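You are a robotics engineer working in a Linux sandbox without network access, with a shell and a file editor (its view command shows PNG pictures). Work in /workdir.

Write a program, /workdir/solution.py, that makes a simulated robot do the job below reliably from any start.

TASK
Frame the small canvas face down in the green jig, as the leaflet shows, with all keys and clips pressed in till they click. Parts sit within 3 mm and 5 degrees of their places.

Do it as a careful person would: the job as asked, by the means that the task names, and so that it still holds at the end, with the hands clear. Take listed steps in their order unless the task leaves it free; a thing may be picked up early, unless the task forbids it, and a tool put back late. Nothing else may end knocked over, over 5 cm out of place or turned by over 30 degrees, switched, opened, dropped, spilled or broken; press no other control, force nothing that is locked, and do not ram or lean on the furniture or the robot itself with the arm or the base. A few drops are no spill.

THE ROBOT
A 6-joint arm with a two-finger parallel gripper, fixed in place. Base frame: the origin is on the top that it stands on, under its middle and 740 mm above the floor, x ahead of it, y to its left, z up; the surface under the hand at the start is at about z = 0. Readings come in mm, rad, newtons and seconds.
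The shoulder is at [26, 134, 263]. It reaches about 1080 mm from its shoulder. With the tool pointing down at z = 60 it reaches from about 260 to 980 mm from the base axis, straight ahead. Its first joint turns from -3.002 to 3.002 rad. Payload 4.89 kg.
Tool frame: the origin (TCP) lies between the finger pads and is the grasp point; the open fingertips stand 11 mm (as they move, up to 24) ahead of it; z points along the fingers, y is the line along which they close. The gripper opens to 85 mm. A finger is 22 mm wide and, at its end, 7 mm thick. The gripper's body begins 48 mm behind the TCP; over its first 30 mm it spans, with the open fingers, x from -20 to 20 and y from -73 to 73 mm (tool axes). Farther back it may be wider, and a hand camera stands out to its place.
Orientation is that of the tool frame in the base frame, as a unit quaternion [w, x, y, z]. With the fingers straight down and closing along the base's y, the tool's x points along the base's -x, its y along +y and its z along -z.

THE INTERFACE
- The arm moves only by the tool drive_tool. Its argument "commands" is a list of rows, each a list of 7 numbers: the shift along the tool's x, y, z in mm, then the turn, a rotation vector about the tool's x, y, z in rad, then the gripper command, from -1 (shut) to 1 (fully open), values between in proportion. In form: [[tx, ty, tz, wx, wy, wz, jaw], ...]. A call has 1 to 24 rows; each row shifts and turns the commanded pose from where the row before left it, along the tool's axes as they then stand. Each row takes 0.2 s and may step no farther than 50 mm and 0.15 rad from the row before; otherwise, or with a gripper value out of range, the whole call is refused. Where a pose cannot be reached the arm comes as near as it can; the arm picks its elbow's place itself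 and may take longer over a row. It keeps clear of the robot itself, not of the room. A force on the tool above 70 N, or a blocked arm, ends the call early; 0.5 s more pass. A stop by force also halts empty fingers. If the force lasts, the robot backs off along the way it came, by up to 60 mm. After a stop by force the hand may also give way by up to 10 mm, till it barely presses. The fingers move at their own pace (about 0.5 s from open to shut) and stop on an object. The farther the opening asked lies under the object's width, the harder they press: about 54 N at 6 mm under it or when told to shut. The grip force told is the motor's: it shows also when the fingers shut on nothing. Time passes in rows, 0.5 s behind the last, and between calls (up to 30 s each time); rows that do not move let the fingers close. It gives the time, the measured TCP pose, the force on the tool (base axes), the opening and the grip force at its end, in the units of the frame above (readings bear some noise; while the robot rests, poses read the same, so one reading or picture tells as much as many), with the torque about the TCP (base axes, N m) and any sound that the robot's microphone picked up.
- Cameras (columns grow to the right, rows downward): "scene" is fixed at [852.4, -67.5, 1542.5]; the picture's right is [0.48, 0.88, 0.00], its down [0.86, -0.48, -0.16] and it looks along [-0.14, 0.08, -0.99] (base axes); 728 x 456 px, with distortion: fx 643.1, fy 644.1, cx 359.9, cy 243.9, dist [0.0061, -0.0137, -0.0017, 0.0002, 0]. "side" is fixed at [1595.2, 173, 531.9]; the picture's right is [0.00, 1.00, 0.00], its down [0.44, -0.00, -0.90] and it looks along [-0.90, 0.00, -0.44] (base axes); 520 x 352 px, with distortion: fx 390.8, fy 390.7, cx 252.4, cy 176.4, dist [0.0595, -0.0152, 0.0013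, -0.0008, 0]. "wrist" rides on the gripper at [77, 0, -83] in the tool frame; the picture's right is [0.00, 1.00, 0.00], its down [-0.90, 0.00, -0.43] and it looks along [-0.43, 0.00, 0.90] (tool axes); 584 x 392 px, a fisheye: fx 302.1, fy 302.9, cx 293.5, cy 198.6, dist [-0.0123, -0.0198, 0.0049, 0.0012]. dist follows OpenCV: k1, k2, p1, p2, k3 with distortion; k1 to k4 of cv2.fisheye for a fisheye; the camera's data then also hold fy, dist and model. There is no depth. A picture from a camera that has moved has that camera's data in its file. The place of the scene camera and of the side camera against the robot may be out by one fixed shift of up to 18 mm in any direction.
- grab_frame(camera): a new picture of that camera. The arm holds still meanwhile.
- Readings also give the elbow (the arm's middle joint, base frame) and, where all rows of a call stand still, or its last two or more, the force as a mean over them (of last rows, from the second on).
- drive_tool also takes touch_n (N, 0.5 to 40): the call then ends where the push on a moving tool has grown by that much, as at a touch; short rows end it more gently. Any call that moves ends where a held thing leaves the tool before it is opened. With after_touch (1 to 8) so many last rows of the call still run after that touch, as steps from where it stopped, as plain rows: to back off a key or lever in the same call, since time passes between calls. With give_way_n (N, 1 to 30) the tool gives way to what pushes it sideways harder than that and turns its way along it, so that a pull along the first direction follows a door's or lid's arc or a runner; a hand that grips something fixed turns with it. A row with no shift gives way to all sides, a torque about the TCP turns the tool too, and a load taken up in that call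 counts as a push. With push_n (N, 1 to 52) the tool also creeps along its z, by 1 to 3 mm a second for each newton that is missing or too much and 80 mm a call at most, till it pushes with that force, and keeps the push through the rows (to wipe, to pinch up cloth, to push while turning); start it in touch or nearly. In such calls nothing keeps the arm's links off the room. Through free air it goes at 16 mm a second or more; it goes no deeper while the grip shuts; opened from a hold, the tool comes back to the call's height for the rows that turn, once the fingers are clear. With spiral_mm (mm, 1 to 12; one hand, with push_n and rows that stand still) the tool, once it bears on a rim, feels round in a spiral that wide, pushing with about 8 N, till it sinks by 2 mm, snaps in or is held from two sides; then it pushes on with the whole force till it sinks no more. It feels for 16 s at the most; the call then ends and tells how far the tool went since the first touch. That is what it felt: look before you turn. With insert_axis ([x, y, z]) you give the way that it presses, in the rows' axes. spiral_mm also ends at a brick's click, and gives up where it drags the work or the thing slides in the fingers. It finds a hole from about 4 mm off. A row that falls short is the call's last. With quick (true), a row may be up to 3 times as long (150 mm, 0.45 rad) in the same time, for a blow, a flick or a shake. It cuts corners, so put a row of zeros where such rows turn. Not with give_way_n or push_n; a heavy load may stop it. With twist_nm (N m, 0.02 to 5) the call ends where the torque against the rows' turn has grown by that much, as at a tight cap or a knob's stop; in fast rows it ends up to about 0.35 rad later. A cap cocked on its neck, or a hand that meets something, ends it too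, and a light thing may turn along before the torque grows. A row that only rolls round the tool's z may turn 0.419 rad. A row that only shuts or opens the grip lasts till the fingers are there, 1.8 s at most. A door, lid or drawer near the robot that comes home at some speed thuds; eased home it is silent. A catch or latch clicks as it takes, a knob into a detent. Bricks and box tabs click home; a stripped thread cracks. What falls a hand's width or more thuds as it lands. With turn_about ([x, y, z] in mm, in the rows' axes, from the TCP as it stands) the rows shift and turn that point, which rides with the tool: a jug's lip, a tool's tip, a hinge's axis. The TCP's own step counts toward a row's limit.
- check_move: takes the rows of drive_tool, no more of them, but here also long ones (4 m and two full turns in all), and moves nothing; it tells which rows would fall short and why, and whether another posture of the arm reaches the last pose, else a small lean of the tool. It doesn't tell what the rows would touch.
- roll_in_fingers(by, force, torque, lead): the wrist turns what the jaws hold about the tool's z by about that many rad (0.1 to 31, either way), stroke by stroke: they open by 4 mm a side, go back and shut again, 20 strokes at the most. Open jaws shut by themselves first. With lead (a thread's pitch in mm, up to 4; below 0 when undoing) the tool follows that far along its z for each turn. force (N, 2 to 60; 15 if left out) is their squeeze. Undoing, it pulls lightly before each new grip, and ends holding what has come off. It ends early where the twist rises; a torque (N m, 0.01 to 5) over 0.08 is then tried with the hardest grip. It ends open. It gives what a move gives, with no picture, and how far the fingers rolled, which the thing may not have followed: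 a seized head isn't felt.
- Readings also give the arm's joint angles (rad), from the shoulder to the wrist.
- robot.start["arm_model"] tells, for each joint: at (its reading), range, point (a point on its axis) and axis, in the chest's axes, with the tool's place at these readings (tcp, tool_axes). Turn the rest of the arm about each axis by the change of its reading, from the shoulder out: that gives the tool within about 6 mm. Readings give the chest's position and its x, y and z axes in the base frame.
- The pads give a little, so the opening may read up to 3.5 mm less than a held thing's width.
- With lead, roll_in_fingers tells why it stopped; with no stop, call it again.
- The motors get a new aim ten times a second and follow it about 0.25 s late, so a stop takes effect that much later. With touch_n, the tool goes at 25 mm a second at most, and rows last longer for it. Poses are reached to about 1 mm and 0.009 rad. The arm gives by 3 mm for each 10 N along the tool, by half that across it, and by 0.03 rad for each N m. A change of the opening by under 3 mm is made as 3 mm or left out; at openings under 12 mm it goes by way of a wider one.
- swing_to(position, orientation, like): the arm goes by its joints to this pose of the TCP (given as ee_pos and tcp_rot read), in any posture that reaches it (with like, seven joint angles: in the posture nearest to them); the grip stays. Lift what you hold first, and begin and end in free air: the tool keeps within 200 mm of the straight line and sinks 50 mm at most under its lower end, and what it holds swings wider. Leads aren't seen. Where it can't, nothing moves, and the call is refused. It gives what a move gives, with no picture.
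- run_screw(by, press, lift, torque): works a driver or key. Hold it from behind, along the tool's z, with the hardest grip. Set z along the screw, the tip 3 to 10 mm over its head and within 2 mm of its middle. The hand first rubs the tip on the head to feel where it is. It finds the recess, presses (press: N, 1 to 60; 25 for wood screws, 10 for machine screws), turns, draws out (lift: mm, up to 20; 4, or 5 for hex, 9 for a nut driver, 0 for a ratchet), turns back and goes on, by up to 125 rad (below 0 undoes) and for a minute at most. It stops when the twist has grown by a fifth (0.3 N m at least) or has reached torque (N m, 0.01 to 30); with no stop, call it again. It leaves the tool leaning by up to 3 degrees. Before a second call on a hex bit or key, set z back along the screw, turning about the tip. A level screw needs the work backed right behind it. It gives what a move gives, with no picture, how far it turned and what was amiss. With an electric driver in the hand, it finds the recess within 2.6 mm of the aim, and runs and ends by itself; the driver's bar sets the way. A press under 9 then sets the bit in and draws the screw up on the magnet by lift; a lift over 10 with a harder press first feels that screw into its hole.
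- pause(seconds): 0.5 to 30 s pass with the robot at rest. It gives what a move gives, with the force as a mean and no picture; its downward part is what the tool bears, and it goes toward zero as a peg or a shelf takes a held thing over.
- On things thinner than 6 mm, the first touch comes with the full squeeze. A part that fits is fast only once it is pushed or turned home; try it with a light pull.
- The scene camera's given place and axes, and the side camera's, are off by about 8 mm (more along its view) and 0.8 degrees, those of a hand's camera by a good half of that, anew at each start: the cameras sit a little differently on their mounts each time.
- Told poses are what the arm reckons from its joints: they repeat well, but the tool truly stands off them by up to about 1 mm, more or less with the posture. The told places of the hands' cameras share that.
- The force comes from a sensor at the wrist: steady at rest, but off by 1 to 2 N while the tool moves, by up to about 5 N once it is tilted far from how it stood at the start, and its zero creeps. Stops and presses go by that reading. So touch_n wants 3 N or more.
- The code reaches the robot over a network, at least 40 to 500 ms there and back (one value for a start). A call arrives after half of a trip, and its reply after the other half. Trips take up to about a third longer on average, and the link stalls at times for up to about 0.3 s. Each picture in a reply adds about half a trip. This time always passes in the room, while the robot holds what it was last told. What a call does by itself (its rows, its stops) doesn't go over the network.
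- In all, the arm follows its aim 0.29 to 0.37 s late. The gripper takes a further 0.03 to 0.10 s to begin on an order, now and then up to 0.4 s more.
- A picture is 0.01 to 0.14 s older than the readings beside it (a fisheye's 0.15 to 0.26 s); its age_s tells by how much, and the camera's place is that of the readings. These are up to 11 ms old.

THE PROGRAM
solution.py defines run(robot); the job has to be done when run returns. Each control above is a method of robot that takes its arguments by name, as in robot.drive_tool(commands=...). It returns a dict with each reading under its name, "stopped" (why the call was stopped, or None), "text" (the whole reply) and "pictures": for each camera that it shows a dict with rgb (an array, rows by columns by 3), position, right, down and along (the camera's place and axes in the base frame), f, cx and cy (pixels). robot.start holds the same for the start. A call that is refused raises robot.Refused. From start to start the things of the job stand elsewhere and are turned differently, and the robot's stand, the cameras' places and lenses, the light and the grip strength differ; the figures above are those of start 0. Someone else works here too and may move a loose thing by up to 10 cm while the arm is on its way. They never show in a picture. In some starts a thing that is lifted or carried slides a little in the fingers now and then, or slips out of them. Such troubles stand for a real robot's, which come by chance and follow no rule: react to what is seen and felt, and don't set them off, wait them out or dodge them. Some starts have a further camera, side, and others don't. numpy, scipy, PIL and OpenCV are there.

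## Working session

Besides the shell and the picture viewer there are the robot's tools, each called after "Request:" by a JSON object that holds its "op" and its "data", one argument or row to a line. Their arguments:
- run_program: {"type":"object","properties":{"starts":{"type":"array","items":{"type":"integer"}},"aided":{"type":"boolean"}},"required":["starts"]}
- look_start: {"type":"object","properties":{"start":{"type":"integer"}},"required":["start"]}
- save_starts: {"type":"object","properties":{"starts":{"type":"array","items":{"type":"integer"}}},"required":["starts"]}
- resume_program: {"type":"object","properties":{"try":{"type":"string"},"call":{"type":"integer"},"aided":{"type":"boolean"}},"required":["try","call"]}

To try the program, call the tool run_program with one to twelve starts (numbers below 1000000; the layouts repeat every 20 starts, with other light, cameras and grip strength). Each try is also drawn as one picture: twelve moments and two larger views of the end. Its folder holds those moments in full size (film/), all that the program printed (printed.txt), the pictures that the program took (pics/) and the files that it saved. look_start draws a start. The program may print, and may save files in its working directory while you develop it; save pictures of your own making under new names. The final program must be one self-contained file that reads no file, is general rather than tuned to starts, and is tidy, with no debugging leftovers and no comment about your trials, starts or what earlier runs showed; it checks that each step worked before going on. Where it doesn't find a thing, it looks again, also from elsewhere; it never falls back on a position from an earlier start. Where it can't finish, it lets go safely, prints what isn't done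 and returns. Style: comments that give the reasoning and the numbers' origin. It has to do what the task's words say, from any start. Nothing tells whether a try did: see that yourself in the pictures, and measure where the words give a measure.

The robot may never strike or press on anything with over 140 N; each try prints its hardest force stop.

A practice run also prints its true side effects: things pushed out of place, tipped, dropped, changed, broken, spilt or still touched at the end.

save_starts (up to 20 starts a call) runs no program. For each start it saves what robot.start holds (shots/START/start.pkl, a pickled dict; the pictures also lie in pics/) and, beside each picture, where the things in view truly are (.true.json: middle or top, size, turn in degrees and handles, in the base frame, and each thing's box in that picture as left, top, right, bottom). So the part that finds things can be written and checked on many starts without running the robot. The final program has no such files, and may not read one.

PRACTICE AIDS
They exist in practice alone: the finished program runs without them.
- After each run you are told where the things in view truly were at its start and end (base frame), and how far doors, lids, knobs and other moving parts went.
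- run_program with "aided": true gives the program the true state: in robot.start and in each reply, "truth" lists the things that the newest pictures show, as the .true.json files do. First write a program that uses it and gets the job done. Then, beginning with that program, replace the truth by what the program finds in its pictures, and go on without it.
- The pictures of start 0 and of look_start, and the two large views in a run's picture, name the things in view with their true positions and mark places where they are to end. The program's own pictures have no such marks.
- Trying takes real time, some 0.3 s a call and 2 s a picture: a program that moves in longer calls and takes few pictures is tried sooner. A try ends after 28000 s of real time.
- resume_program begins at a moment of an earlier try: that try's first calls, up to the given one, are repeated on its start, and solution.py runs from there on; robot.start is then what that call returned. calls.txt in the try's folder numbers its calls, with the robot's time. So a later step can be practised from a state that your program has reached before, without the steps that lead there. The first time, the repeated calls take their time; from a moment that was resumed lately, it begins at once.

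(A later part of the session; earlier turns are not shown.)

Request:
{"op": "run_program", "data": {
  "starts": [2,4,7,9,11,12,14,16,17,19]
}}

```text
start 2: the program ran to its end; ended at 1751 s after 1113 calls; force stops 0; side effects: none; picture: runs/074_start2/film.png
truly, at the start (base frame, mm): long frame moulding middle [396.0, -88.0, 12.0], turned 139.0 degrees; short frame moulding middle [273.0, -205.0, 12.0], turned -44.0 degrees; long frame moulding middle [306.0, -115.0, 12.0], turned -42.0 degrees; short frame moulding middle [252.0, -322.0, 12.0], turned -46.0 degrees; small canvas middle [864.0, 338.0, 9.0], turned 139.0 degrees; dovetail key middle [703.0, 279.0, 8.0], turned -150.0 degrees; canvas clip middle [523.0, 416.0, 7.0], turned -67.0 degrees; dovetail key middle [857.0, 163.0, 8.0], turned -45.0 degrees; canvas clip middle [546.0, 543.0, 7.0], turned 34.0 degrees; dovetail key middle [458.0, 228.0, 8.0], turned 167.0 degrees; canvas clip middle [772.0, 594.0, 7.0], turned 73.0 degrees; dovetail key middle [558.0, 455.0, 8.0], turned -53.0 degrees; canvas clip middle [596.0, 342.0, 7.0], turned 177.0 degrees; clip holder middle [693.0, 453.0, 8.0], turned 45.0 degrees; leaflet middle [279.0, 229.0, 133.0], turned 54.0 degrees
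truly, at the end (base frame, mm): long frame moulding middle [488.0, 147.0, 24.0], turned -135.0 degrees; short frame moulding middle [467.0, -21.0, 24.0], turned -45.0 degrees; long frame moulding middle [636.0, 0.0, 24.0], turned 45.0 degrees; short frame moulding middle [657.0, 169.0, 24.0], turned 135.0 degrees; small canvas middle [563.0, 74.0, 27.0], turned 45.0 degrees; dovetail key middle [736.0, 95.0, 28.0], turned -135.0 degrees; canvas clip middle [494.0, 141.0, 37.0], turned -135.0 degrees; dovetail key middle [583.0, 248.0, 28.0], turned -45.0 degrees; canvas clip middle [592.0, 339.0, 7.0], turned 78.0 degrees; dovetail key middle [541.0, -100.0, 28.0], turned 137.0 degrees; canvas clip middle [630.0, 6.0, 37.0], turned 43.0 degrees; dovetail key middle [388.0, 52.0, 28.0], turned -135.0 degrees; canvas clip middle [574.0, 336.0, 7.0], turned -119.0 degrees; leaflet middle [277.0, 231.0, 133.0], turned 54.0 degrees; clip holder middle [693.0, 453.0, 8.0], turned 45.0 degrees
[c155 p24] trying again: stopped in row 1: the held thing left the tool; the commande
[c652 p68] trying again: what seemed to be a clip does not look like one
[c660 p70] trying again: there is no better place for the leaflet
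[c668 p72] trying again: there is no better place for the leaflet
[c681 p75] trying again: what seemed to be a clip does not look like one
[c815 p92] trying again: a clip was not where it had been
[c916 p102] trying again: a clip was not where it had been
[c945 p107] trying again: the fingers met something beside a clip
[c949 p108] trying again: a clip was not where it had been
[c957 p110] trying again: what seemed to be a clip does not look like one
[c966 p112] trying again: what seemed to be a clip does not look like one
[c981 p115] trying again: the fingers met something beside a clip
[c989 p117] trying again: what seemed to be a clip does not look like one
[c997 p119] trying again: what seemed to be a clip does not look like one
[c1002 p120] trying again: a clip was not where it had been
[c1007 p121] trying again: a clip was not where it had been
[c1016 p123] trying again: what seemed to be a clip does not look like one
[c1020 p124] trying again: a clip was not where it had been
[c1029 p126] trying again: what seemed to be a clip does not look like one
[c1037 p128] trying again: what seemed to be a clip does not look like one
[c1041 p129] trying again: a clip was not where it had been
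[c1057 p132] trying again: the fingers met something beside a clip
[c1062 p133] trying again: a clip was not where it had been
[c1067 p134] trying again: a clip was not where it had been
[c1082 p137] trying again: the fingers met something beside a clip
[c1090 p139] trying again: what seemed to be a clip does not look like one
[c1090 p139] giving up: what seemed to be a clip does not look like one
[c1113 p142] not done: clip, clip
[c1113 p142] robot 1751 s, real 2088 s, cpu 390 s

start 4: the program ran to its end; ended at 1730 s after 1227 calls; force stops 0; side effects: none; picture: runs/074_start4/film.png
truly, at the start (base frame, mm): long frame moulding middle [397.0, 1.0, 12.0], turned 134.0 degrees; short frame moulding middle [295.0, -144.0, 12.0], turned 133.0 degrees; long frame moulding middle [349.0, -76.0, 12.0], turned -41.0 degrees; short frame moulding middle [278.0, -290.0, 12.0], turned -32.0 degrees; small canvas middle [917.0, 339.0, 9.0], turned -145.0 degrees; dovetail key middle [653.0, 364.0, 8.0], turned -10.0 degrees; canvas clip middle [500.0, 469.0, 7.0], turned 49.0 degrees; dovetail key middle [842.0, 476.0, 8.0], turned -50.0 degrees; canvas clip middle [707.0, 645.0, 7.0], turned -108.0 degrees; dovetail key middle [888.0, 545.0, 8.0], turned 97.0 degrees; canvas clip middle [811.0, 193.0, 7.0], turned 69.0 degrees; dovetail key middle [505.0, 575.0, 8.0], turned 30.0 degrees; canvas clip middle [765.0, 409.0, 7.0], turned -133.0 degrees; leaflet middle [297.0, 297.0, 133.0], turned 41.0 degrees; mounted print middle [105.0, 642.0, 56.0], turned 137.0 degrees; proof sheet middle [35.0, 672.0, 160.0], its own corners [[214.0, 703.0, 160.0], [66.0, 851.0, 160.0], [-144.0, 641.0, 160.0], [4.0, 493.0, 160.0]], 100% lying open
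truly, at the end (base frame, mm): long frame moulding middle [523.0, 184.0, 24.0], turned -135.0 degrees; short frame moulding middle [502.0, 15.0, 24.0], turned -45.0 degrees; long frame moulding middle [671.0, 36.0, 24.0], turned 45.0 degrees; short frame moulding middle [692.0, 205.0, 24.0], turned 135.0 degrees; small canvas middle [596.0, 110.0, 27.0], turned -135.0 degrees; dovetail key middle [618.0, 284.0, 28.0], turned -45.0 degrees; canvas clip middle [685.0, 199.0, 37.0], turned 133.0 degrees; dovetail key middle [771.0, 131.0, 28.0], turned 46.0 degrees; canvas clip middle [665.0, 42.0, 37.0], turned 45.0 degrees; dovetail key middle [423.0, 89.0, 28.0], turned -135.0 degrees; canvas clip middle [508.0, 21.0, 37.0], turned -44.0 degrees; dovetail key middle [576.0, -64.0, 28.0], turned -46.0 degrees; canvas clip middle [529.0, 178.0, 37.0], turned -135.0 degrees; leaflet middle [296.0, 300.0, 133.0], turned 41.0 degrees
[c664 p72] trying again: stopped in row 11: the held thing left the tool; the command
[c927 p97] trying again: stopped in row 6: the held thing left the tool; the commande
[c953 p100] trying again: the jaws did not close on a clip as they should
[c987 p105] trying again: a clip was not where it had been
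[c1227 p126] the canvas is framed
[c1227 p126] robot 1730 s, real 2051 s, cpu 218 s

start 7: the program ran to its end; ended at 1644 s after 1104 calls; force stops 0; side effects: none; picture: runs/074_start7/film.png
truly, at the start (base frame, mm): long frame moulding middle [356.0, 168.0, 12.0], turned -173.0 degrees; short frame moulding middle [339.0, -2.0, 12.0], turned 179.0 degrees; long frame moulding middle [378.0, 75.0, 12.0], turned -5.0 degrees; short frame moulding middle [379.0, -104.0, 12.0], turned -16.0 degrees; small canvas middle [400.0, 809.0, 9.0], turned 91.0 degrees; dovetail key middle [477.0, 635.0, 8.0], turned -69.0 degrees; canvas clip middle [149.0, 414.0, 7.0], turned -80.0 degrees; dovetail key middle [279.0, 799.0, 8.0], turned 97.0 degrees; canvas clip middle [53.0, 695.0, 7.0], turned -40.0 degrees; dovetail key middle [153.0, 566.0, 8.0], turned -16.0 degrees; canvas clip middle [173.0, 744.0, 17.0], turned 74.0 degrees; dovetail key middle [209.0, 833.0, 8.0], turned -75.0 degrees; canvas clip middle [292.0, 618.0, 7.0], turned -93.0 degrees
truly, at the end (base frame, mm): long frame moulding middle [450.0, 401.0, 24.0], turned 90.0 degrees; short frame moulding middle [345.0, 266.0, 24.0], turned 0.0 degrees; long frame moulding middle [240.0, 401.0, 24.0], turned -90.0 degrees; short frame moulding middle [346.0, 535.0, 24.0], turned -180.0 degrees; small canvas middle [400.0, 809.0, 9.0], turned 91.0 degrees; dovetail key middle [238.0, 539.0, 28.0], turned 178.0 degrees; canvas clip middle [149.0, 414.0, 7.0], turned -80.0 degrees; dovetail key middle [453.0, 263.0, 28.0], turned 0.0 degrees; canvas clip middle [53.0, 695.0, 7.0], turned -40.0 degrees; dovetail key middle [192.0, 721.0, 7.0], turned 115.0 degrees;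 canvas clip middle [186.0, 742.0, 16.0], turned 81.0 degrees; dovetail key middle [453.0, 539.0, 28.0], turned -90.0 degrees; canvas clip middle [292.0, 618.0, 7.0], turned -93.0 degrees; leaflet middle [-12.0, 402.0, 133.0], turned 90.0 degrees
[c90 p19] trying again: stopped in row 8: the held thing left the tool; the commande
[c119 p22] trying again: stopped in row 6: the held thing left the tool; the commande
[c189 p29] trying again: stopped in row 8: the held thing left the tool; the commande
[c203 p32] trying again: a canvas was not where it had been
[c222 p34] trying again: stopped in row 5: the held thing left the tool; the commande
[c819 p102] trying again: the fingers met something beside a key
[c836 p106] trying again: a key cannot be taken where it lies
[c852 p110] trying again: a key cannot be taken where it lies
[c876 p116] trying again: what seemed to be a clip does not look like one
[c892 p120] trying again: a key cannot be taken where it lies
[c908 p124] trying again: a key cannot be taken where it lies
[c924 p128] trying again: a key cannot be taken where it lies
[c940 p132] trying again: a key cannot be taken where it lies
[c956 p136] trying again: a key cannot be taken where it lies
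[c972 p140] trying again: a key cannot be taken where it lies
[c988 p144] trying again: a key cannot be taken where it lies
[c1004 p148] trying again: a key cannot be taken where it lies
[c1020 p152] trying again: a key cannot be taken where it lies
[c1036 p156] trying again: a key cannot be taken where it lies
[c1052 p160] trying again: a key cannot be taken where it lies
[c1068 p164] trying again: a key cannot be taken where it lies
[c1084 p168] trying again: a key cannot be taken where it lies
[c1100 p172] trying again: a key cannot be taken where it lies
[c1100 p172] giving up: a key cannot be taken where it lies
[c1104 p173] not done: key, canvas, clip, clip, clip, clip
[c1104 p173] robot 1644 s, real 1935 s, cpu 359 s

start 9: the program ran to its end; ended at 1879 s after 1286 calls; force stops 0; side effects: none; picture: runs/074_start9/film.png
truly, at the start (base frame, mm): long frame moulding middle [323.0, 272.0, 12.0], turned -10.0 degrees; short frame moulding middle [352.0, 109.0, 12.0], turned 180.0 degrees; long frame moulding middle [377.0, 184.0, 12.0], turned 2.0 degrees; short frame moulding middle [393.0, 43.0, 12.0], turned 4.0 degrees; small canvas middle [465.0, 872.0, 9.0], turned -89.0 degrees; dovetail key middle [291.0, 965.0, 8.0], turned 119.0 degrees; canvas clip middle [176.0, 461.0, 7.0], turned 30.0 degrees; dovetail key middle [234.0, 748.0, 8.0], turned 12.0 degrees; canvas clip middle [-17.0, 777.0, 7.0], turned 113.0 degrees; dovetail key middle [290.0, 804.0, 8.0], turned 73.0 degrees; canvas clip middle [71.0, 694.0, 7.0], turned 67.0 degrees; dovetail key middle [277.0, 900.0, 8.0], turned -75.0 degrees; canvas clip middle [98.0, 755.0, 7.0], turned -10.0 degrees; leaflet middle [8.0, 430.0, 133.0], turned 97.0 degrees
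truly, at the end (base frame, mm): long frame moulding middle [450.0, 499.0, 24.0], turned 90.0 degrees; short frame moulding middle [345.0, 365.0, 24.0], turned 0.0 degrees; long frame moulding middle [241.0, 499.0, 24.0], turned -90.0 degrees; short frame moulding middle [346.0, 634.0, 24.0], turned 180.0 degrees; small canvas middle [345.0, 500.0, 27.0], turned -90.0 degrees; dovetail key middle [237.0, 361.0, 28.0], turned 89.0 degrees; canvas clip middle [346.0, 625.0, 37.0], turned -180.0 degrees; dovetail key middle [238.0, 637.0, 28.0], turned 0.0 degrees; canvas clip middle [345.0, 374.0, 37.0], turned 0.0 degrees; dovetail key middle [453.0, 362.0, 28.0], turned 0.0 degrees; canvas clip middle [441.0, 499.0, 37.0], turned 91.0 degrees; dovetail key middle [454.0, 637.0, 28.0], turned -90.0 degrees; canvas clip middle [249.0, 499.0, 37.0], turned -90.0 degrees; leaflet middle [5.0, 428.0, 133.0], turned 96.0 degrees
[c109 p20] trying again: a long moulding has slipped in the fingers
[c119 p22] trying again: a long moulding cannot be taken where it lies
[c127 p24] trying again: a long moulding cannot be taken where it lies
[c235 p34] trying again: stopped in row 6: the held thing left the tool; the commande
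[c1067 p117] trying again: stopped in row 12: the held thing left the tool; the command
[c1286 p135] the canvas is framed
[c1286 p135] robot 1879 s, real 2177 s, cpu 224 s

start 11: the simulator could not run this start; take another

start 12: the program ran to its end; ended at 1659 s after 1228 calls; force stops 1, the hardest at 70 N; side effects: none; picture: runs/074_start12/film.png
truly, at the start (base frame, mm): long frame moulding middle [350.0, 160.0, 12.0], turned 179.0 degrees; short frame moulding middle [391.0, 12.0, 12.0], turned -179.0 degrees; long frame moulding middle [321.0, 94.0, 12.0], turned 2.0 degrees; short frame moulding middle [418.0, -68.0, 12.0], turned -1.0 degrees; small canvas middle [426.0, 749.0, 9.0], turned 90.0 degrees; dovetail key middle [275.0, 779.0, 8.0], turned -113.0 degrees; canvas clip middle [127.0, 443.0, 7.0], turned 154.0 degrees; dovetail key middle [267.0, 670.0, 8.0], turned -61.0 degrees; canvas clip middle [58.0, 892.0, 7.0], turned 76.0 degrees; dovetail key middle [93.0, 716.0, 8.0], turned 96.0 degrees; canvas clip middle [267.0, 586.0, 9.0], turned 70.0 degrees; dovetail key middle [121.0, 561.0, 8.0], turned -150.0 degrees; canvas clip middle [27.0, 685.0, 7.0], turned 128.0 degrees; leaflet middle [-14.0, 410.0, 133.0], turned 91.0 degrees; clip holder middle [170.0, 760.0, 8.0], turned 90.0 degrees
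truly, at the end (base frame, mm): long frame moulding middle [241.0, 400.0, 24.0], turned -90.0 degrees; short frame moulding middle [346.0, 535.0, 24.0], turned 180.0 degrees; long frame moulding middle [450.0, 400.0, 24.0], turned 90.0 degrees; short frame moulding middle [345.0, 265.0, 24.0], turned 0.0 degrees; small canvas middle [345.0, 399.0, 27.0], turned 90.0 degrees; dovetail key middle [453.0, 538.0, 28.0], turned -89.0 degrees; canvas clip middle [249.0, 400.0, 37.0], turned -90.0 degrees; dovetail key middle [453.0, 262.0, 28.0], turned -179.0 degrees; canvas clip middle [345.0, 274.0, 37.0], turned 0.0 degrees; dovetail key middle [238.0, 538.0, 28.0], turned -1.0 degrees; canvas clip middle [441.0, 400.0, 37.0], turned 89.0 degrees; dovetail key middle [237.0, 262.0, 28.0], turned -90.0 degrees; canvas clip middle [346.0, 526.0, 37.0], turned -179.0 degrees; leaflet middle [-16.0, 410.0, 133.0], turned 90.0 degrees; clip holder middle [170.0, 760.0, 8.0], turned 90.0 degrees
[c471 p62] trying again: a key was not where it had been
[c484 p65] trying again: a key was not where it had been
[c745 p94] trying again: stopped in row 8: the held thing left the tool; the commande
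[c1228 p134] the canvas is framed
[c1228 p134] robot 1659 s, real 1852 s, cpu 191 s

start 14: the program ran to its end; ended at 1973 s after 1174 calls; force stops 0; side effects: none; picture: runs/074_start14/film.png
truly, at the start (base frame, mm): long frame moulding middle [337.0, 269.0, 12.0], turned 176.0 degrees; short frame moulding middle [335.0, 104.0, 12.0], turned 180.0 degrees; long frame moulding middle [335.0, 167.0, 12.0], turned -1.0 degrees; short frame moulding middle [405.0, 23.0, 12.0], turned -11.0 degrees; small canvas middle [386.0, 933.0, 9.0], turned -1.0 degrees; dovetail key middle [177.0, 670.0, 8.0], turned -50.0 degrees; canvas clip middle [267.0, 789.0, 7.0], turned 78.0 degrees; dovetail key middle [35.0, 739.0, 8.0], turned -170.0 degrees; canvas clip middle [97.0, 861.0, 7.0], turned 154.0 degrees; dovetail key middle [128.0, 707.0, 8.0], turned 149.0 degrees; canvas clip middle [211.0, 740.0, 7.0], turned -101.0 degrees; dovetail key middle [429.0, 765.0, 8.0], turned 89.0 degrees; canvas clip middle [139.0, 555.0, 7.0], turned 61.0 degrees
truly, at the end (base frame, mm): long frame moulding middle [242.0, 500.0, 24.0], turned -90.0 degrees; short frame moulding middle [346.0, 635.0, 24.0], turned 180.0 degrees; long frame moulding middle [450.0, 500.0, 24.0], turned 90.0 degrees; short frame moulding middle [346.0, 366.0, 24.0], turned 0.0 degrees; small canvas middle [346.0, 500.0, 27.0], turned -90.0 degrees; dovetail key middle [454.0, 362.0, 28.0], turned 1.0 degrees; canvas clip middle [346.0, 374.0, 37.0], turned 0.0 degrees; dovetail key middle [238.0, 362.0, 28.0], turned 90.0 degrees; canvas clip middle [346.0, 626.0, 37.0], turned 180.0 degrees; dovetail key middle [238.0, 638.0, 28.0], turned 179.0 degrees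; canvas clip middle [250.0, 500.0, 37.0], turned -89.0 degrees; dovetail key middle [454.0, 638.0, 28.0], turned 91.0 degrees; canvas clip middle [442.0, 500.0, 37.0], turned 91.0 degrees; leaflet middle [-4.0, 480.0, 133.0], turned 91.0 degrees
[c174 p27] trying again: stopped in row 14: the held thing left the tool; the command
[c1174 p127] the canvas is framed
[c1174 p127] robot 1973 s, real 2139 s, cpu 187 s

start 16: the program ran to its end; ended at 1981 s after 1272 calls; force stops 2, the hardest at 70 N; side effects: none; picture: runs/074_start16/film.png
truly, at the start (base frame, mm): long frame moulding middle [372.0, 155.0, 12.0], turned -4.0 degrees; short frame moulding middle [353.0, 10.0, 12.0], turned -176.0 degrees; long frame moulding middle [334.0, 80.0, 12.0], turned 0.0 degrees; short frame moulding middle [369.0, -111.0, 12.0], turned 4.0 degrees; small canvas middle [426.0, 773.0, 9.0], turned 96.0 degrees; dovetail key middle [129.0, 453.0, 8.0], turned -39.0 degrees; canvas clip middle [128.0, 622.0, 7.0], turned 47.0 degrees; dovetail key middle [281.0, 619.0, 8.0], turned -26.0 degrees; canvas clip middle [376.0, 586.0, 9.0], turned 70.0 degrees; dovetail key middle [128.0, 935.0, 8.0], turned 0.0 degrees; canvas clip middle [36.0, 673.0, 7.0], turned -63.0 degrees; dovetail key middle [107.0, 891.0, 8.0], turned 6.0 degrees; canvas clip middle [258.0, 737.0, 7.0], turned 13.0 degrees; leaflet middle [-14.0, 406.0, 133.0], turned 90.0 degrees; proof sheet middle [-450.0, 400.0, 160.0], its own corners [[-345.0, 549.0, 160.0], [-555.0, 549.0, 160.0], [-555.0, 252.0, 160.0], [-345.0, 252.0, 160.0]], 100% lying open
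truly, at the end (base frame, mm): long frame moulding middle [450.0, 401.0, 24.0], turned 90.0 degrees; short frame moulding middle [346.0, 266.0, 24.0], turned 0.0 degrees; long frame moulding middle [241.0, 401.0, 24.0], turned -90.0 degrees; short frame moulding middle [346.0, 535.0, 24.0], turned 180.0 degrees; small canvas middle [346.0, 401.0, 27.0], turned 90.0 degrees; dovetail key middle [454.0, 263.0, 28.0], turned 0.0 degrees; canvas clip middle [442.0, 401.0, 37.0], turned 90.0 degrees; dovetail key middle [238.0, 538.0, 28.0], turned 1.0 degrees; canvas clip middle [346.0, 275.0, 37.0], turned 0.0 degrees; dovetail key middle [238.0, 263.0, 28.0], turned 90.0 degrees; canvas clip middle [346.0, 526.0, 37.0], turned -179.0 degrees; dovetail key middle [453.0, 539.0, 28.0], turned 89.0 degrees; canvas clip middle [249.0, 401.0, 37.0], turned -90.0 degrees; leaflet middle [-16.0, 407.0, 133.0], turned 90.0 degrees; clip holder middle [170.0, 760.0, 8.0], turned 90.0 degrees
[c510 p61] trying again: a key was not where it had been
[c607 p74] trying again: stopped in row 12: the force on the tool passed its limit at
[c1272 p136] the canvas is framed
[c1272 p136] robot 1981 s, real 2164 s, cpu 192 s

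start 17: the program ran to its end; ended at 2222 s after 1547 calls; force stops 0; side effects: none; picture: runs/074_start17/film.png
truly, at the start (base frame, mm): long frame moulding middle [399.0, -10.0, 12.0], turned 128.0 degrees; short frame moulding middle [321.0, -163.0, 12.0], turned 141.0 degrees; long frame moulding middle [292.0, -23.0, 12.0], turned -44.0 degrees; short frame moulding middle [241.0, -222.0, 12.0], turned -54.0 degrees; small canvas middle [927.0, 317.0, 9.0], turned 46.0 degrees; dovetail key middle [859.0, 562.0, 8.0], turned 133.0 degrees; canvas clip middle [847.0, 468.0, 7.0], turned -16.0 degrees; dovetail key middle [518.0, 317.0, 8.0], turned -118.0 degrees; canvas clip middle [726.0, 337.0, 7.0], turned -110.0 degrees; dovetail key middle [905.0, 594.0, 8.0], turned 166.0 degrees; canvas clip middle [606.0, 497.0, 7.0], turned -175.0 degrees; dovetail key middle [595.0, 394.0, 8.0], turned -48.0 degrees; canvas clip middle [718.0, 617.0, 7.0], turned 172.0 degrees
truly, at the end (base frame, mm): long frame moulding middle [524.0, 183.0, 24.0], turned -135.0 degrees; short frame moulding middle [693.0, 205.0, 24.0], turned 135.0 degrees; long frame moulding middle [672.0, 36.0, 24.0], turned 45.0 degrees; short frame moulding middle [503.0, 14.0, 24.0], turned -45.0 degrees; small canvas middle [598.0, 110.0, 27.0], turned 45.0 degrees; dovetail key middle [424.0, 88.0, 28.0], turned 45.0 degrees; canvas clip middle [666.0, 42.0, 37.0], turned 45.0 degrees; dovetail key middle [577.0, -65.0, 28.0], turned 135.0 degrees; canvas clip middle [530.0, 177.0, 37.0], turned -133.0 degrees; dovetail key middle [772.0, 131.0, 28.0], turned -135.0 degrees; canvas clip middle [687.0, 199.0, 37.0], turned 134.0 degrees; dovetail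 key middle [619.0, 283.0, 28.0], turned -45.0 degrees; canvas clip middle [509.0, 20.0, 37.0], turned -44.0 degrees; leaflet middle [323.0, 322.0, 133.0], turned 42.0 degrees; clip holder middle [728.0, 488.0, 8.0], turned 45.0 degrees
[c196 p28] trying again: stopped in row 10: the held thing left the tool; the command
[c252 p33] trying again: a short moulding did not go into its place
[c1088 p131] trying again: stopped in row 7: the held thing left the tool; the commande
[c1353 p154] trying again: stopped in row 6: the held thing left the tool; the commande
[c1547 p171] the canvas is framed
[c1547 p171] robot 2222 s, real 2526 s, cpu 267 s

start 19: the program ran to its end; ended at 1838 s after 1291 calls; force stops 0; side effects: none; picture: runs/074_start19/film.png
truly, at the start (base frame, mm): long frame moulding middle [439.0, -44.0, 12.0], turned 138.0 degrees; short frame moulding middle [263.0, -116.0, 12.0], turned 135.0 degrees; long frame moulding middle [339.0, -94.0, 12.0], turned -47.0 degrees; short frame moulding middle [237.0, -251.0, 12.0], turned -31.0 degrees; small canvas middle [934.0, 397.0, 9.0], turned 59.0 degrees; dovetail key middle [517.0, 382.0, 8.0], turned -85.0 degrees; canvas clip middle [513.0, 565.0, 7.0], turned 9.0 degrees; dovetail key middle [677.0, 317.0, 8.0], turned -49.0 degrees; canvas clip middle [713.0, 379.0, 7.0], turned -111.0 degrees; dovetail key middle [588.0, 640.0, 8.0], turned 0.0 degrees; canvas clip middle [652.0, 639.0, 7.0], turned -43.0 degrees; dovetail key middle [832.0, 256.0, 8.0], turned -43.0 degrees; canvas clip middle [795.0, 225.0, 7.0], turned 11.0 degrees; leaflet middle [301.0, 406.0, 133.0], turned 45.0 degrees; proof sheet middle [0.0, 707.0, 160.0], its own corners [[179.0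, 738.0, 160.0], [31.0, 886.0, 160.0], [-179.0, 676.0, 160.0], [-31.0, 528.0, 160.0]], 100% lying open
truly, at the end (base frame, mm): long frame moulding middle [488.0, 219.0, 24.0], turned -135.0 degrees; short frame moulding middle [467.0, 50.0, 24.0], turned -45.0 degrees; long frame moulding middle [636.0, 71.0, 24.0], turned 45.0 degrees; short frame moulding middle [658.0, 240.0, 24.0], turned 135.0 degrees; small canvas middle [562.0, 145.0, 27.0], turned 45.0 degrees; dovetail key middle [540.0, -29.0, 28.0], turned 135.0 degrees; canvas clip middle [652.0, 234.0, 37.0], turned 136.0 degrees; dovetail key middle [388.0, 124.0, 28.0], turned 45.0 degrees; canvas clip middle [630.0, 77.0, 37.0], turned 45.0 degrees; dovetail key middle [584.0, 319.0, 28.0], turned -45.0 degrees; canvas clip middle [494.0, 213.0, 37.0], turned -135.0 degrees; dovetail key middle [736.0, 166.0, 28.0], turned 45.0 degrees; canvas clip middle [472.0, 56.0, 37.0], turned -44.0 degrees; leaflet middle [301.0, 406.0, 133.0], turned 45.0 degrees
[c153 p26] trying again: stopped in row 5: the held thing left the tool; the commande
[c229 p33] trying again: stopped in row 5: the held thing left the tool; the commande
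[c255 p36] trying again: stopped in row 5: the held thing left the tool; the commande
[c1291 p140] the canvas is framed
[c1291 p140] robot 1838 s, real 2012 s, cpu 199 s
```

```bash
cd /workdir && ls runs | tail -15 && wc -l src/* && cat dev/build.sh && diff -r src /tmp/src_074 && echo same
```

```text
072_start18
072_start3
072_start5
072_start6
072_start8
073_start0
074_start12
074_start14
074_start16
074_start17
074_start19
074_start2
074_start4
074_start7
074_start9
   123 src/p1_geometry.py
   230 src/p2_arm.py
   181 src/p3_camera.py
   269 src/p4_parts.py
   341 src/p5_finding.py
   374 src/p6_bench.py
   124 src/p7_grasps.py
   492 src/p8_handling.py
   428 src/p9_job.py
  2562 total
#!/bin/bash
cd /workdir; if [ "$1" = final ]; then cat src/p*.py > solution.py; else cat src/p*.py dev/devlog.py $1 > solution.py; fi; python3 -m py_compile solution.py && echo built
same
```

```bash
cd /workdir && cat dev/t2.sh && grep -n "stopped\|force" runs/074_start16/calls.txt | head -20; grep -n -i "force stop\|70 N\|stopped in row" runs/074_start16/trace.txt | head
```

```text
#!/bin/bash
grep -v "> check\|fit fit_freely\|fit find_leaflet" /workdir/runs/$1/trace.txt | awk -v a=$2 -v b=$3 '$1>=a && $1<=b' | sed -E 's/ +/ /g; s/stopped in row ([0-9]+): the force on the tool changed by as much as was asked; th/TOUCH r\1/; s/^ //' | cut -d" " -f1,3- | cut -c1-${4:-150}
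62: 284    469 p39      >  stopped in row 10: the force on the tool changed by as much as was asked; t [237.8 538.1  68. ] [-0.1  0.4  0.2]
63: 285    472 p39      >  stopped in row 9: the force on the tool changed by as much as was asked; th [237.7 538.2  67.7] [-0.2  0.6 -0.3]
64: 286    480 p39      >  stopped in row 3: it sank and bears again, or is held from two sides; the c [238.2 536.9  61. ] [-0.7  0.9  0. ]
67: 297    494 p39      >  stopped in row 8: the force on the tool changed by as much as was asked; th [237.  538.6  61.7] [-0.3  0.2  0.2]
81: 337    549 p42      >  stopped in row 8: the force on the tool changed by as much as was asked; th [452.7 262.5  61.5] [-0.4  0.3  0.6]
115: 425    700 p53      >  stopped in row 10: the force on the tool changed by as much as was asked; t [456.4 541.4  70.2] [0.4 2.6 0.6]
116: 426    703 p53      >  stopped in row 10: the force on the tool changed by as much as was asked; t [455.6 541.3  70. ] [0.5 2.1 0.4]
117: 427    707 p53      >  stopped in row 3: it sank and bears again, or is held from two sides; the c [454.3 540.3  63.1] [1.2 1.8 1. ]
120: 438    722 p53      >  stopped in row 8: the force on the tool changed by as much as was asked; th [453.8 538.5  62. ] [0.1 0.7 1. ]
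168: 606    972 p74      >  stopped in row 10: the force on the tool changed by as much as was asked; t [237.8 262.   66.5] [-0.5  0.5 -0.8]
```

```bash
cd /workdir && bash dev/t2.sh 074_start16 560 660 190; cat runs/074_start16/printed.txt | tail -40
```

```text
562 p69 stands_on_foot <key [222. 111. 8.] m1.00 f0>
577 p72 foot True [1, 0, 1] [0. 0. 1.]
577 p72 take <key [222. 111. 8.] m1.00 f0> <g o32 w0.95>
584 p73 fit take 0.98 [ 0.3 -0.6 0. 0. 0. -0.2]
584 p73 fit take 0.97 [-0.2 0.5 0. 0. 0. 0.1]
584 p73 close_on <key [222. 111. 8.] m1.00 f0> <g o32 w0.95>
596 p73 = [222. 110.7 8. ]/-34.3 F [-0.32 0.78 -0.39] M [-0.15 -0.07 -0.02] w 20.0
600 p74 fit set_key 1.00 [-1.2 -0.1 0. 0. 0. 0.2]
600 p74 sink [-138.6 107.4 37. ]/45.2 14.0 0.5 
606 p74 > stopped in row 10: the force on the tool changed by as much as was asked; t [237.8 262. 66.5] [-0.5 0.5 -0.8]
607 p74 > stopped in row 12: the force on the tool passed its limit at 70 N (the read [236.6 261.6 60.7] [0.4 0.9 0. ]
607 p74 PRINT trying again: stopped in row 12: the force on the tool passed its limit at
607 p74 recover stoppe
608 p74 set_down [-40. 200. 8.]/45.1
614 p74 fill <seat key [-138. 108.]>
619 p75 fit key_in_slot 0.00 [0. 0. 0. 0. 0. 0.]
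623 p76 stands_on_foot <key [-39. 200. 8.] m1.00 f0.5>
636 p79 foot True [1, 0, 1] [0. 0. 1.]
636 p79 take <key [-39. 200. 8.] m1.00 f0.5> <g o32 w0.95>
643 p80 fit take 0.99 [-0.2 -0.2 0. 0. 0. -0.5]
643 p80 fit take 0.99 [0.1 0.1 0. 0. 0. 0.5]
643 p80 close_on <key [-39. 200. 8.] m1.00 f0.5> <g o32 w0.95>
654 p80 = [-39. 200. 8.]/45.2 F [-0.43 0.96 -0.31] M [-0.16 -0.05 0. ] w 20.0
657 p80 PRINT trying again: T left the tool
657 p80 recover T left
658 p80 search_near 
[c510 p61] trying again: a key was not where it had been
[c607 p74] trying again: stopped in row 12: the force on the tool passed its limit at
[c1272 p136] the canvas is framed
[c1272 p136] robot 1981 s, real 2164 s, cpu 192 s
```

```bash
cd /workdir && cat src/p1_geometry.py src/p2_arm.py
```

```text
"""Frames the small canvas face down in the green jig.

The order is the leaflet's: long mouldings, short mouldings, four dovetail keys, the canvas,
four clips. Keys and clips are pressed till they click.

Everything is found with the hand camera, which is first calibrated on the jig's blocks. Each
part is looked at again just before it is taken, and checked by sight, feel or sound once it is
in. Holds and ways are planned against boxes round all that stands on the bench; where the
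leaflet keeps the arm from a part it is slid aside, and slid back at the end. A step that fails
raises Failed, the hand is made free, and the step begins anew with a fresh look.

Units are mm, rad and newtons; poses are in the robot's base frame unless a comment says otherwise.
"""

import math
from collections import namedtuple
from functools import lru_cache

import cv2
import numpy as np
from scipy.ndimage import map_coordinates
from scipy.spatial.transform import Rotation
from scipy.special import ndtr

rad = math.radians
inv = np.linalg.inv
norm = np.linalg.norm
X, Y, Z = np.eye(3)
UP = Z


class Failed(Exception):
    """A step did not work; the part is looked for anew and the step is tried again."""


TROUBLES = (Failed, ValueError, cv2.error)  # a picture with nothing in it can upset a fit


# ----------------------------------------------------------------------------------------
# Poses: 4 x 4 matrices, in mm and rad
# ----------------------------------------------------------------------------------------

def shift(x=0.0, y=0.0, z=0.0):
    pose = np.eye(4)
    pose[:3, 3] = x, y, z
    return pose


def turn(x=0.0, y=0.0, z=0.0):
    pose = np.eye(4)
    pose[:3, :3] = cv2.Rodrigues(np.array([x, y, z], float))[0]
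    return pose


def level(point, yaw):
    return shift(*point) @ turn(z=yaw)


def moved(pose, point):
    """The same attitude at another point."""
    return shift(*(point - pose[:3, 3])) @ pose


def raised(pose, height):
    return shift(z=height) @ pose


def apply(pose, points):
    return np.asarray(points, float) @ pose[:3, :3].T + pose[:3, 3]


def yaw_of(pose):
    return math.atan2(pose[1, 0], pose[0, 0])


def turn_between(a, b):
    """Rotation vector, in base axes, that takes attitude a to attitude b."""
    return Rotation.from_matrix(b[:3, :3] @ a[:3, :3].T).as_rotvec()


def righted(pose, up):
    """The nearest attitude in which this direction of the pose's own axes points up."""
    attitude = np.eye(4)
    attitude[:3, :3] = Rotation.align_vectors([UP], [pose[:3, :3] @ up])[0].as_matrix() @ pose[:3, :3]
    return attitude


def distance(a, b):
    return norm(a[:3, 3] - b[:3, 3])


def lattice(*axes):
    return np.stack(np.meshgrid(*axes, indexing="ij"), -1).reshape(-1, len(axes)).astype(float)


def line(a, b, step=45.0, angle=0.13):
    """Poses after a, up to b; the defaults keep under the drive's 50 mm and 0.15 rad a row."""
    twist = turn_between(a, b)
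    count = max(1, math.ceil(distance(a, b) / step), math.ceil(norm(twist) / angle))
    return np.array([moved(turn(*t * twist) @ a, a[:3, 3] + t * (b[:3, 3] - a[:3, 3]))
                     for t in np.arange(1, count + 1) / count])


class Box:
    """Something the hand must keep clear of."""

    def __init__(self, pose, low, high, margin=0.0):
        self.pose = pose @ shift(*np.add(low, high) / 2)
        self.half = np.subtract(high, low) / 2
        self.margin = margin
        self.extent = np.abs(self.pose[:3, :3]) @ self.half + margin  # along the base axes

    def gap(self, points):
        """Signed distance of points from the box."""
        d = np.abs((points - self.pose[:3, 3]) @ self.pose[:3, :3]) - self.half
        outside = np.maximum(d, 0)
        return np.sqrt(np.einsum("...i,...i", outside, outside)) + np.minimum(d.max(-1), 0) - self.margin

    def points(self, spacing):
        axes = [np.linspace(-h, h, 1 + math.ceil(2 * h / spacing)) for h in self.half]
        return apply(self.pose, lattice(*axes))


# ----------------------------------------------------------------------------------------
# The arm: where its links go for a tool pose, and driving it
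# ----------------------------------------------------------------------------------------

# Link lengths and joint ranges as robot.start["arm_model"] tells them; the ranges are
# taken in by about 0.1 rad, the elbow's by more, as a stretched arm follows badly, and the
# first joint's ends where the shoulder would meet the robot's mast.
SHOULDER = np.array([60.0, 0.0, 263.0])
UPPER_ARM, FOREARM, SIDE_OFFSET, WRIST_LINK, TOOL_LENGTH = 425.0, 392.0, 134.0, 100.0, 242.0
JOINT_LOW = np.array([-1.85, -1.55, 0.22, -1.05, 0.25, -2.85])
JOINT_HIGH = np.array([2.85, 1.85, 2.73, 4.65, 2.89, 2.85])
SHOULDER_OFFSET, SHOULDER_RADIUS, LINK_MARGIN = 138.0, 80.0, 3.0
WRIST_BALLS = 13  # the last so many of the links' balls
BASE_PLATE = Box(np.eye(4), (-152, -217, 74), (152, 150, 100))  # it overhangs the bench
HAND_CAMERA = np.array([77.0, 0.0, -83.0])
FINGERS_DOWN = turn(y=math.pi)
GIVE = 0.3  # mm a newton, along the tool


def finger_reach(opening):
    """How far the fingertips stand ahead of the TCP; the linkage swings them on an arc."""
    return float(np.interp(opening, [20, 30, 40, 55, 70, 85], [24, 23.3, 22.4, 20.1, 16.3, 11]))


def hand_pose(point, yaw, lean=0.0):
    """Fingers down with the camera looking along yaw; lean tips the fingers that way."""
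    return level(point, yaw) @ FINGERS_DOWN @ turn(y=-lean)


def posture(poses):
    """Joint angles (NaN out of reach), and balls [centre, radius] that fill the links."""
    x, y, z, tcp = (poses[:, :3, k] for k in range(4))
    wrist = tcp - TOOL_LENGTH * z
    to = wrist - SHOULDER
    with np.errstate(invalid="ignore"):
        swing = np.arctan2(to[:, 1], to[:, 0]) - np.arcsin(SIDE_OFFSET / norm(to[:, :2], axis=1))
        ahead = np.stack([np.cos(swing), np.sin(swing), 0 * swing], 1)
        left = np.cross(UP, ahead)
        link = np.cross(z, left)
        link /= norm(link, axis=1, keepdims=True)
        knuckle = wrist - WRIST_LINK * link
        r, h = np.sum((knuckle - SHOULDER) * ahead, 1), knuckle[:, 2] - SHOULDER[2]
        bend = np.arccos((r * r + h * h - UPPER_ARM ** 2 - FOREARM ** 2) / (2 * UPPER_ARM * FOREARM))
        lift = np.arctan2(r, h) - np.arctan2(FOREARM * np.sin(bend), UPPER_ARM + FOREARM * np.cos(bend))
        joints = np.stack([swing, lift, bend, lift + bend + np.arctan2(link[:, 2], np.sum(link * ahead, 1)),
                           np.arccos(np.sum(z * left, 1)),
                           np.arctan2(np.sum(y * link, 1), -np.sum(x * link, 1))], 1)
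    upper = UPPER_ARM * (ahead * np.sin(lift)[:, None] + UP * np.cos(lift)[:, None])
    root, elbow = SHOULDER + SHOULDER_OFFSET * left, SHOULDER + upper
    # Housings and tubes as measured on the arm: ends, radius, number of balls.
    tubes = [(root - 80 * left, root - 40 * left, 62, 2), (root, root + upper, SHOULDER_RADIUS, 15),
             (elbow, elbow + 100 * left, 65, 3), (elbow, knuckle - 127 * left, 60, 10),
             (knuckle - 140 * left, knuckle, 50, 5), (knuckle, wrist + 10 * link, 50, 4),
             (wrist - 20 * z, tcp - 150 * z, 44, 4)]
    centres = np.concatenate([a[:, None] + np.linspace(0, 1, n)[:, None] * (b - a)[:, None]
                              for a, b, _, n in tubes], 1)
    return joints, centres, np.concatenate([[radius] * n for _, _, radius, n in tubes])


def tool_poses(joints):
    """The reverse of posture."""
    swing, lift, bend, pitch, side, roll = joints.T[..., None]
    ahead = np.cos(swing) * X + np.sin(swing) * Y
    left = np.cross(UP, ahead)
    link = ahead * np.cos(pitch - lift - bend) + UP * np.sin(pitch - lift - bend)
    z = np.cos(side) * left + np.sin(side) * np.cross(left, link)
    x = -np.cos(roll) * link - np.sin(roll) * np.cross(z, link)
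    tcp = SHOULDER + SIDE_OFFSET * left + WRIST_LINK * link + TOOL_LENGTH * z
    for length, angle in ((UPPER_ARM, lift), (FOREARM, lift + bend)):
        tcp = tcp + length * (ahead * np.sin(angle) + UP * np.cos(angle))
    poses = np.tile(np.eye(4), (len(joints), 1, 1))
    poses[:, :3] = np.stack([x, np.cross(z, x), z, tcp], -1)
    return poses


def glide(a, b, hanging, step, angle):
    """Rows from a to b by the joints, which sends the wrist round the way that its range
    allows. The lowest of the `hanging` points (tool frame) goes from height to height evenly."""
    ends = posture(np.array([a, b]))[0]
    heights = [apply(pose, hanging)[:, 2].min() for pose in (a, b)]

    def poses(t):
        way = tool_poses(ends[0] + t[:, None] * (ends[1] - ends[0]))
        way[:, 2, 3] = np.interp(t, [0, 1], heights) - (way[:, 2, :3] @ hanging.T).min(1)
        return way

    t = np.linspace(0, 1, 41)
    steps = inv(poses(t[:-1])) @ poses(t[1:])
    turns = Rotation.from_matrix(steps[:, :3, :3]).magnitude()
    rows = np.r_[0, np.cumsum(np.maximum(norm(steps[:, :3, 3], axis=1) / step, turns / angle) + 1e-6)]
    return poses(np.interp(np.linspace(0, rows[-1], math.ceil(rows[-1]) + 1)[1:], rows, t))


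def in_range(joints):
    """Swung to the left, the elbow may not go back: the robot's mast stands there."""
    at_mast = (joints[:, 0] > 0.42) & (joints[:, 1] < np.interp(joints[:, 0], [0.9, 1.5], [-0.22, -0.08]))
    return np.all((joints > JOINT_LOW) & (joints < JOINT_HIGH), 1) & ~at_mast


def clear_of_itself(links, centres, radii):
    """check_move wants wrist and hand, given as balls, 95 mm off the upper arm's axis and
    30 mm off the base plate."""
    root, along = links[:, 2, None], (links[:, 16] - links[:, 2])[:, None] / UPPER_ARM
    to = centres - root
    off = norm(to - along * np.sum(to * along, -1, keepdims=True).clip(0, UPPER_ARM), axis=-1)
    return np.all((off - radii > 95) & (BASE_PLATE.gap(centres) - radii > 30), 1)


def finger_points(opening):
    """Points on both fingers: 22 mm wide, 7 thick at the end and 13 from 5 mm behind it."""
    tip = finger_reach(opening)
    section = [(0, 0), (7, 0), (13, 6), (0, 10), (13, 16), (0, 24), (14, 28), (0, 37), (18, 40)]
    return np.array([(x, side * (opening / 2 + out), tip - back) for side in (-1, 1)
                     for x in (-11, -4, 4, 11) for out, back in section])


def hand_balls(opening):
    """Fingers, collar, linkage, body and camera as balls [centre, radius] in the tool frame."""
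    knuckle = 38 + 0.2 * opening
    balls = [(0, side * y, z, r) for side in (-1, 1) for y, z, r in
             ((opening / 2 + 12, finger_reach(opening) - 50, 15), (knuckle, -55, 20), (knuckle - 5, -80, 20))]
    balls += [(0, 0, -65, 24), (0, 0, -100, 38), (0, 0, -130, 40), (-36, 0, -130, 18),
              (45, 0, -110, 25), (82, 0, -98, 30)]
    points = np.vstack([finger_points(opening), circle(0, 0, 54, -82, 16), circle(0, 0, 54, -115, 16)])
    return np.vstack([np.c_[points, np.zeros(len(points))], balls])


class Arm:
    """Drives the tool through absolute poses. Rows are steps from the last commanded pose,
    so that pose is kept track of in `aim`."""

    def __init__(self, robot):
        self.robot = robot
        self.clicks = self.pops = 0
        self.read(robot.start)
        self.aim = self.pose
        self.opening = min(self.width, 85.0)

    def read(self, reply):
        w, x, y, z = reply["tcp_rot"]
        self.pose = shift(*reply["ee_pos"])
        self.pose[:3, :3] = Rotation.from_quat([x, y, z, w]).as_matrix()
        self.force = np.array(reply.get("mean force", reply["wrist_force"]), float)
        self.moment = np.array(reply["moment"], float)
        self.width = reply["gripper_width"]
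        self.clicks += any(word in str(reply.get("heard")) for word in ("snap", "click"))
        self.pops += "pop" in str(reply.get("heard"))
        self.stopped = reply["stopped"] or ""

    def rows(self, poses):
        steps = inv(np.concatenate([self.aim[None], poses[:-1]])) @ poses
        turns = Rotation.from_matrix(steps[:, :3, :3]).as_rotvec()
        return np.c_[steps[:, :3, 3], turns, np.full(len(poses), self.opening / 42.5 - 1)].tolist()

    def drive(self, poses, **guard):
        try:
            self.read(self.robot.drive_tool(commands=self.rows(np.asarray(poses)), **guard))
        except self.robot.Refused as refusal:
            raise Failed(f"a move was refused: {refusal}") from None

    def follow(self, poses, **guard):
        """Drives through the poses. True if a touch that was asked for ended the move."""
        for chunk in np.array_split(np.asarray(poses), math.ceil(len(poses) / 24)):
            self.drive(chunk, **guard)
            self.aim = chunk[-1]
            if "as much as was asked" in self.stopped:
                # A touch leaves the attitude as it was commanded on the way.
                nearest = chunk[norm(chunk[:, :3, 3] - self.pose[:3, 3], axis=1).argmin()]
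                self.aim = moved(nearest, self.pose[:3, 3])
                return True
            # Beyond the arm's give, a miss means that a row fell short.
            short = (distance(self.aim, self.pose) > 8 + GIVE * norm(self.force)
                     or norm(turn_between(self.aim, self.pose)) > 0.06)
            if self.stopped or short:
                self.aim = self.pose
                raise Failed(self.stopped.split(".")[0] or "the arm fell short")
        return False

    def move(self, pose, step=45.0, angle=0.13, **guard):
        return self.follow(line(self.aim, pose, step, angle), **guard)

    def nudge(self, offset, step=45.0, **guard):
        return self.move(shift(*offset) @ self.aim, step, **guard)

    def rest(self, rows=2):
        self.follow([self.aim] * rows)

    def rezero(self):
        """In free air the readings show where the commanded pose is, to the joints' play."""
        if distance(self.aim, self.pose) > 1.2:
            self.aim = moved(self.aim, self.pose[:3, 3])
        if norm(turn_between(self.aim, self.pose)) > 0.01:
            self.aim = moved(self.pose, self.aim[:3, 3])

    def settle(self, pose, tolerance=0.3, step=10.0):
        """Closes the loop on the readings: a single move only gets within about 1 mm."""
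        for gain in (1.0, 0.8, 0.8, 0.8, 0.8):
            miss, twist = pose[:3, 3] - self.pose[:3, 3], turn_between(self.pose, pose)
            if norm(miss) < tolerance and norm(twist) < 0.005:
                return
            self.move(moved(turn(*gain * twist) @ self.aim, self.aim[:3, 3] + gain * miss), step, 0.06)

    def grip(self, opening):
        if opening != self.opening:
            self.opening = float(opening)
            self.follow([self.aim])

    def push(self, force, spiral=None):
        """Presses straight down with a force; with a spiral it feels round for a hole first."""
        feel = {"spiral_mm": spiral} if spiral else {}
        self.drive([self.aim] * 3, push_n=force, insert_axis=(-self.aim[2, :3]).tolist(), **feel)
        # After a plain push the command lies deeper than the tool by the arm's give.
        deeper = moved(self.aim, self.pose[:3, 3] - GIVE * self.force[2] * UP)
        self.aim = self.pose if self.stopped or spiral else deeper

    def lift_off(self, height):
        """Straight up from a push. A stretched arm gives half as much again as is told, so only
        the readings in free air show where the command has come to."""
        self.drive(line(self.aim, raised(self.aim, height + 1.5 * GIVE * max(self.force[2], 0)), 8.0))
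        self.aim = self.pose

    def can_follow(self, poses):
        """Asks the robot whether its own body is in the way."""
        few = np.asarray(poses)[np.unique(np.linspace(0, len(poses) - 1, 24).round().astype(int))]
        try:
            return "short" not in self.robot.check_move(commands=self.rows(few))["text"]
        except self.robot.Refused:
            return False
```

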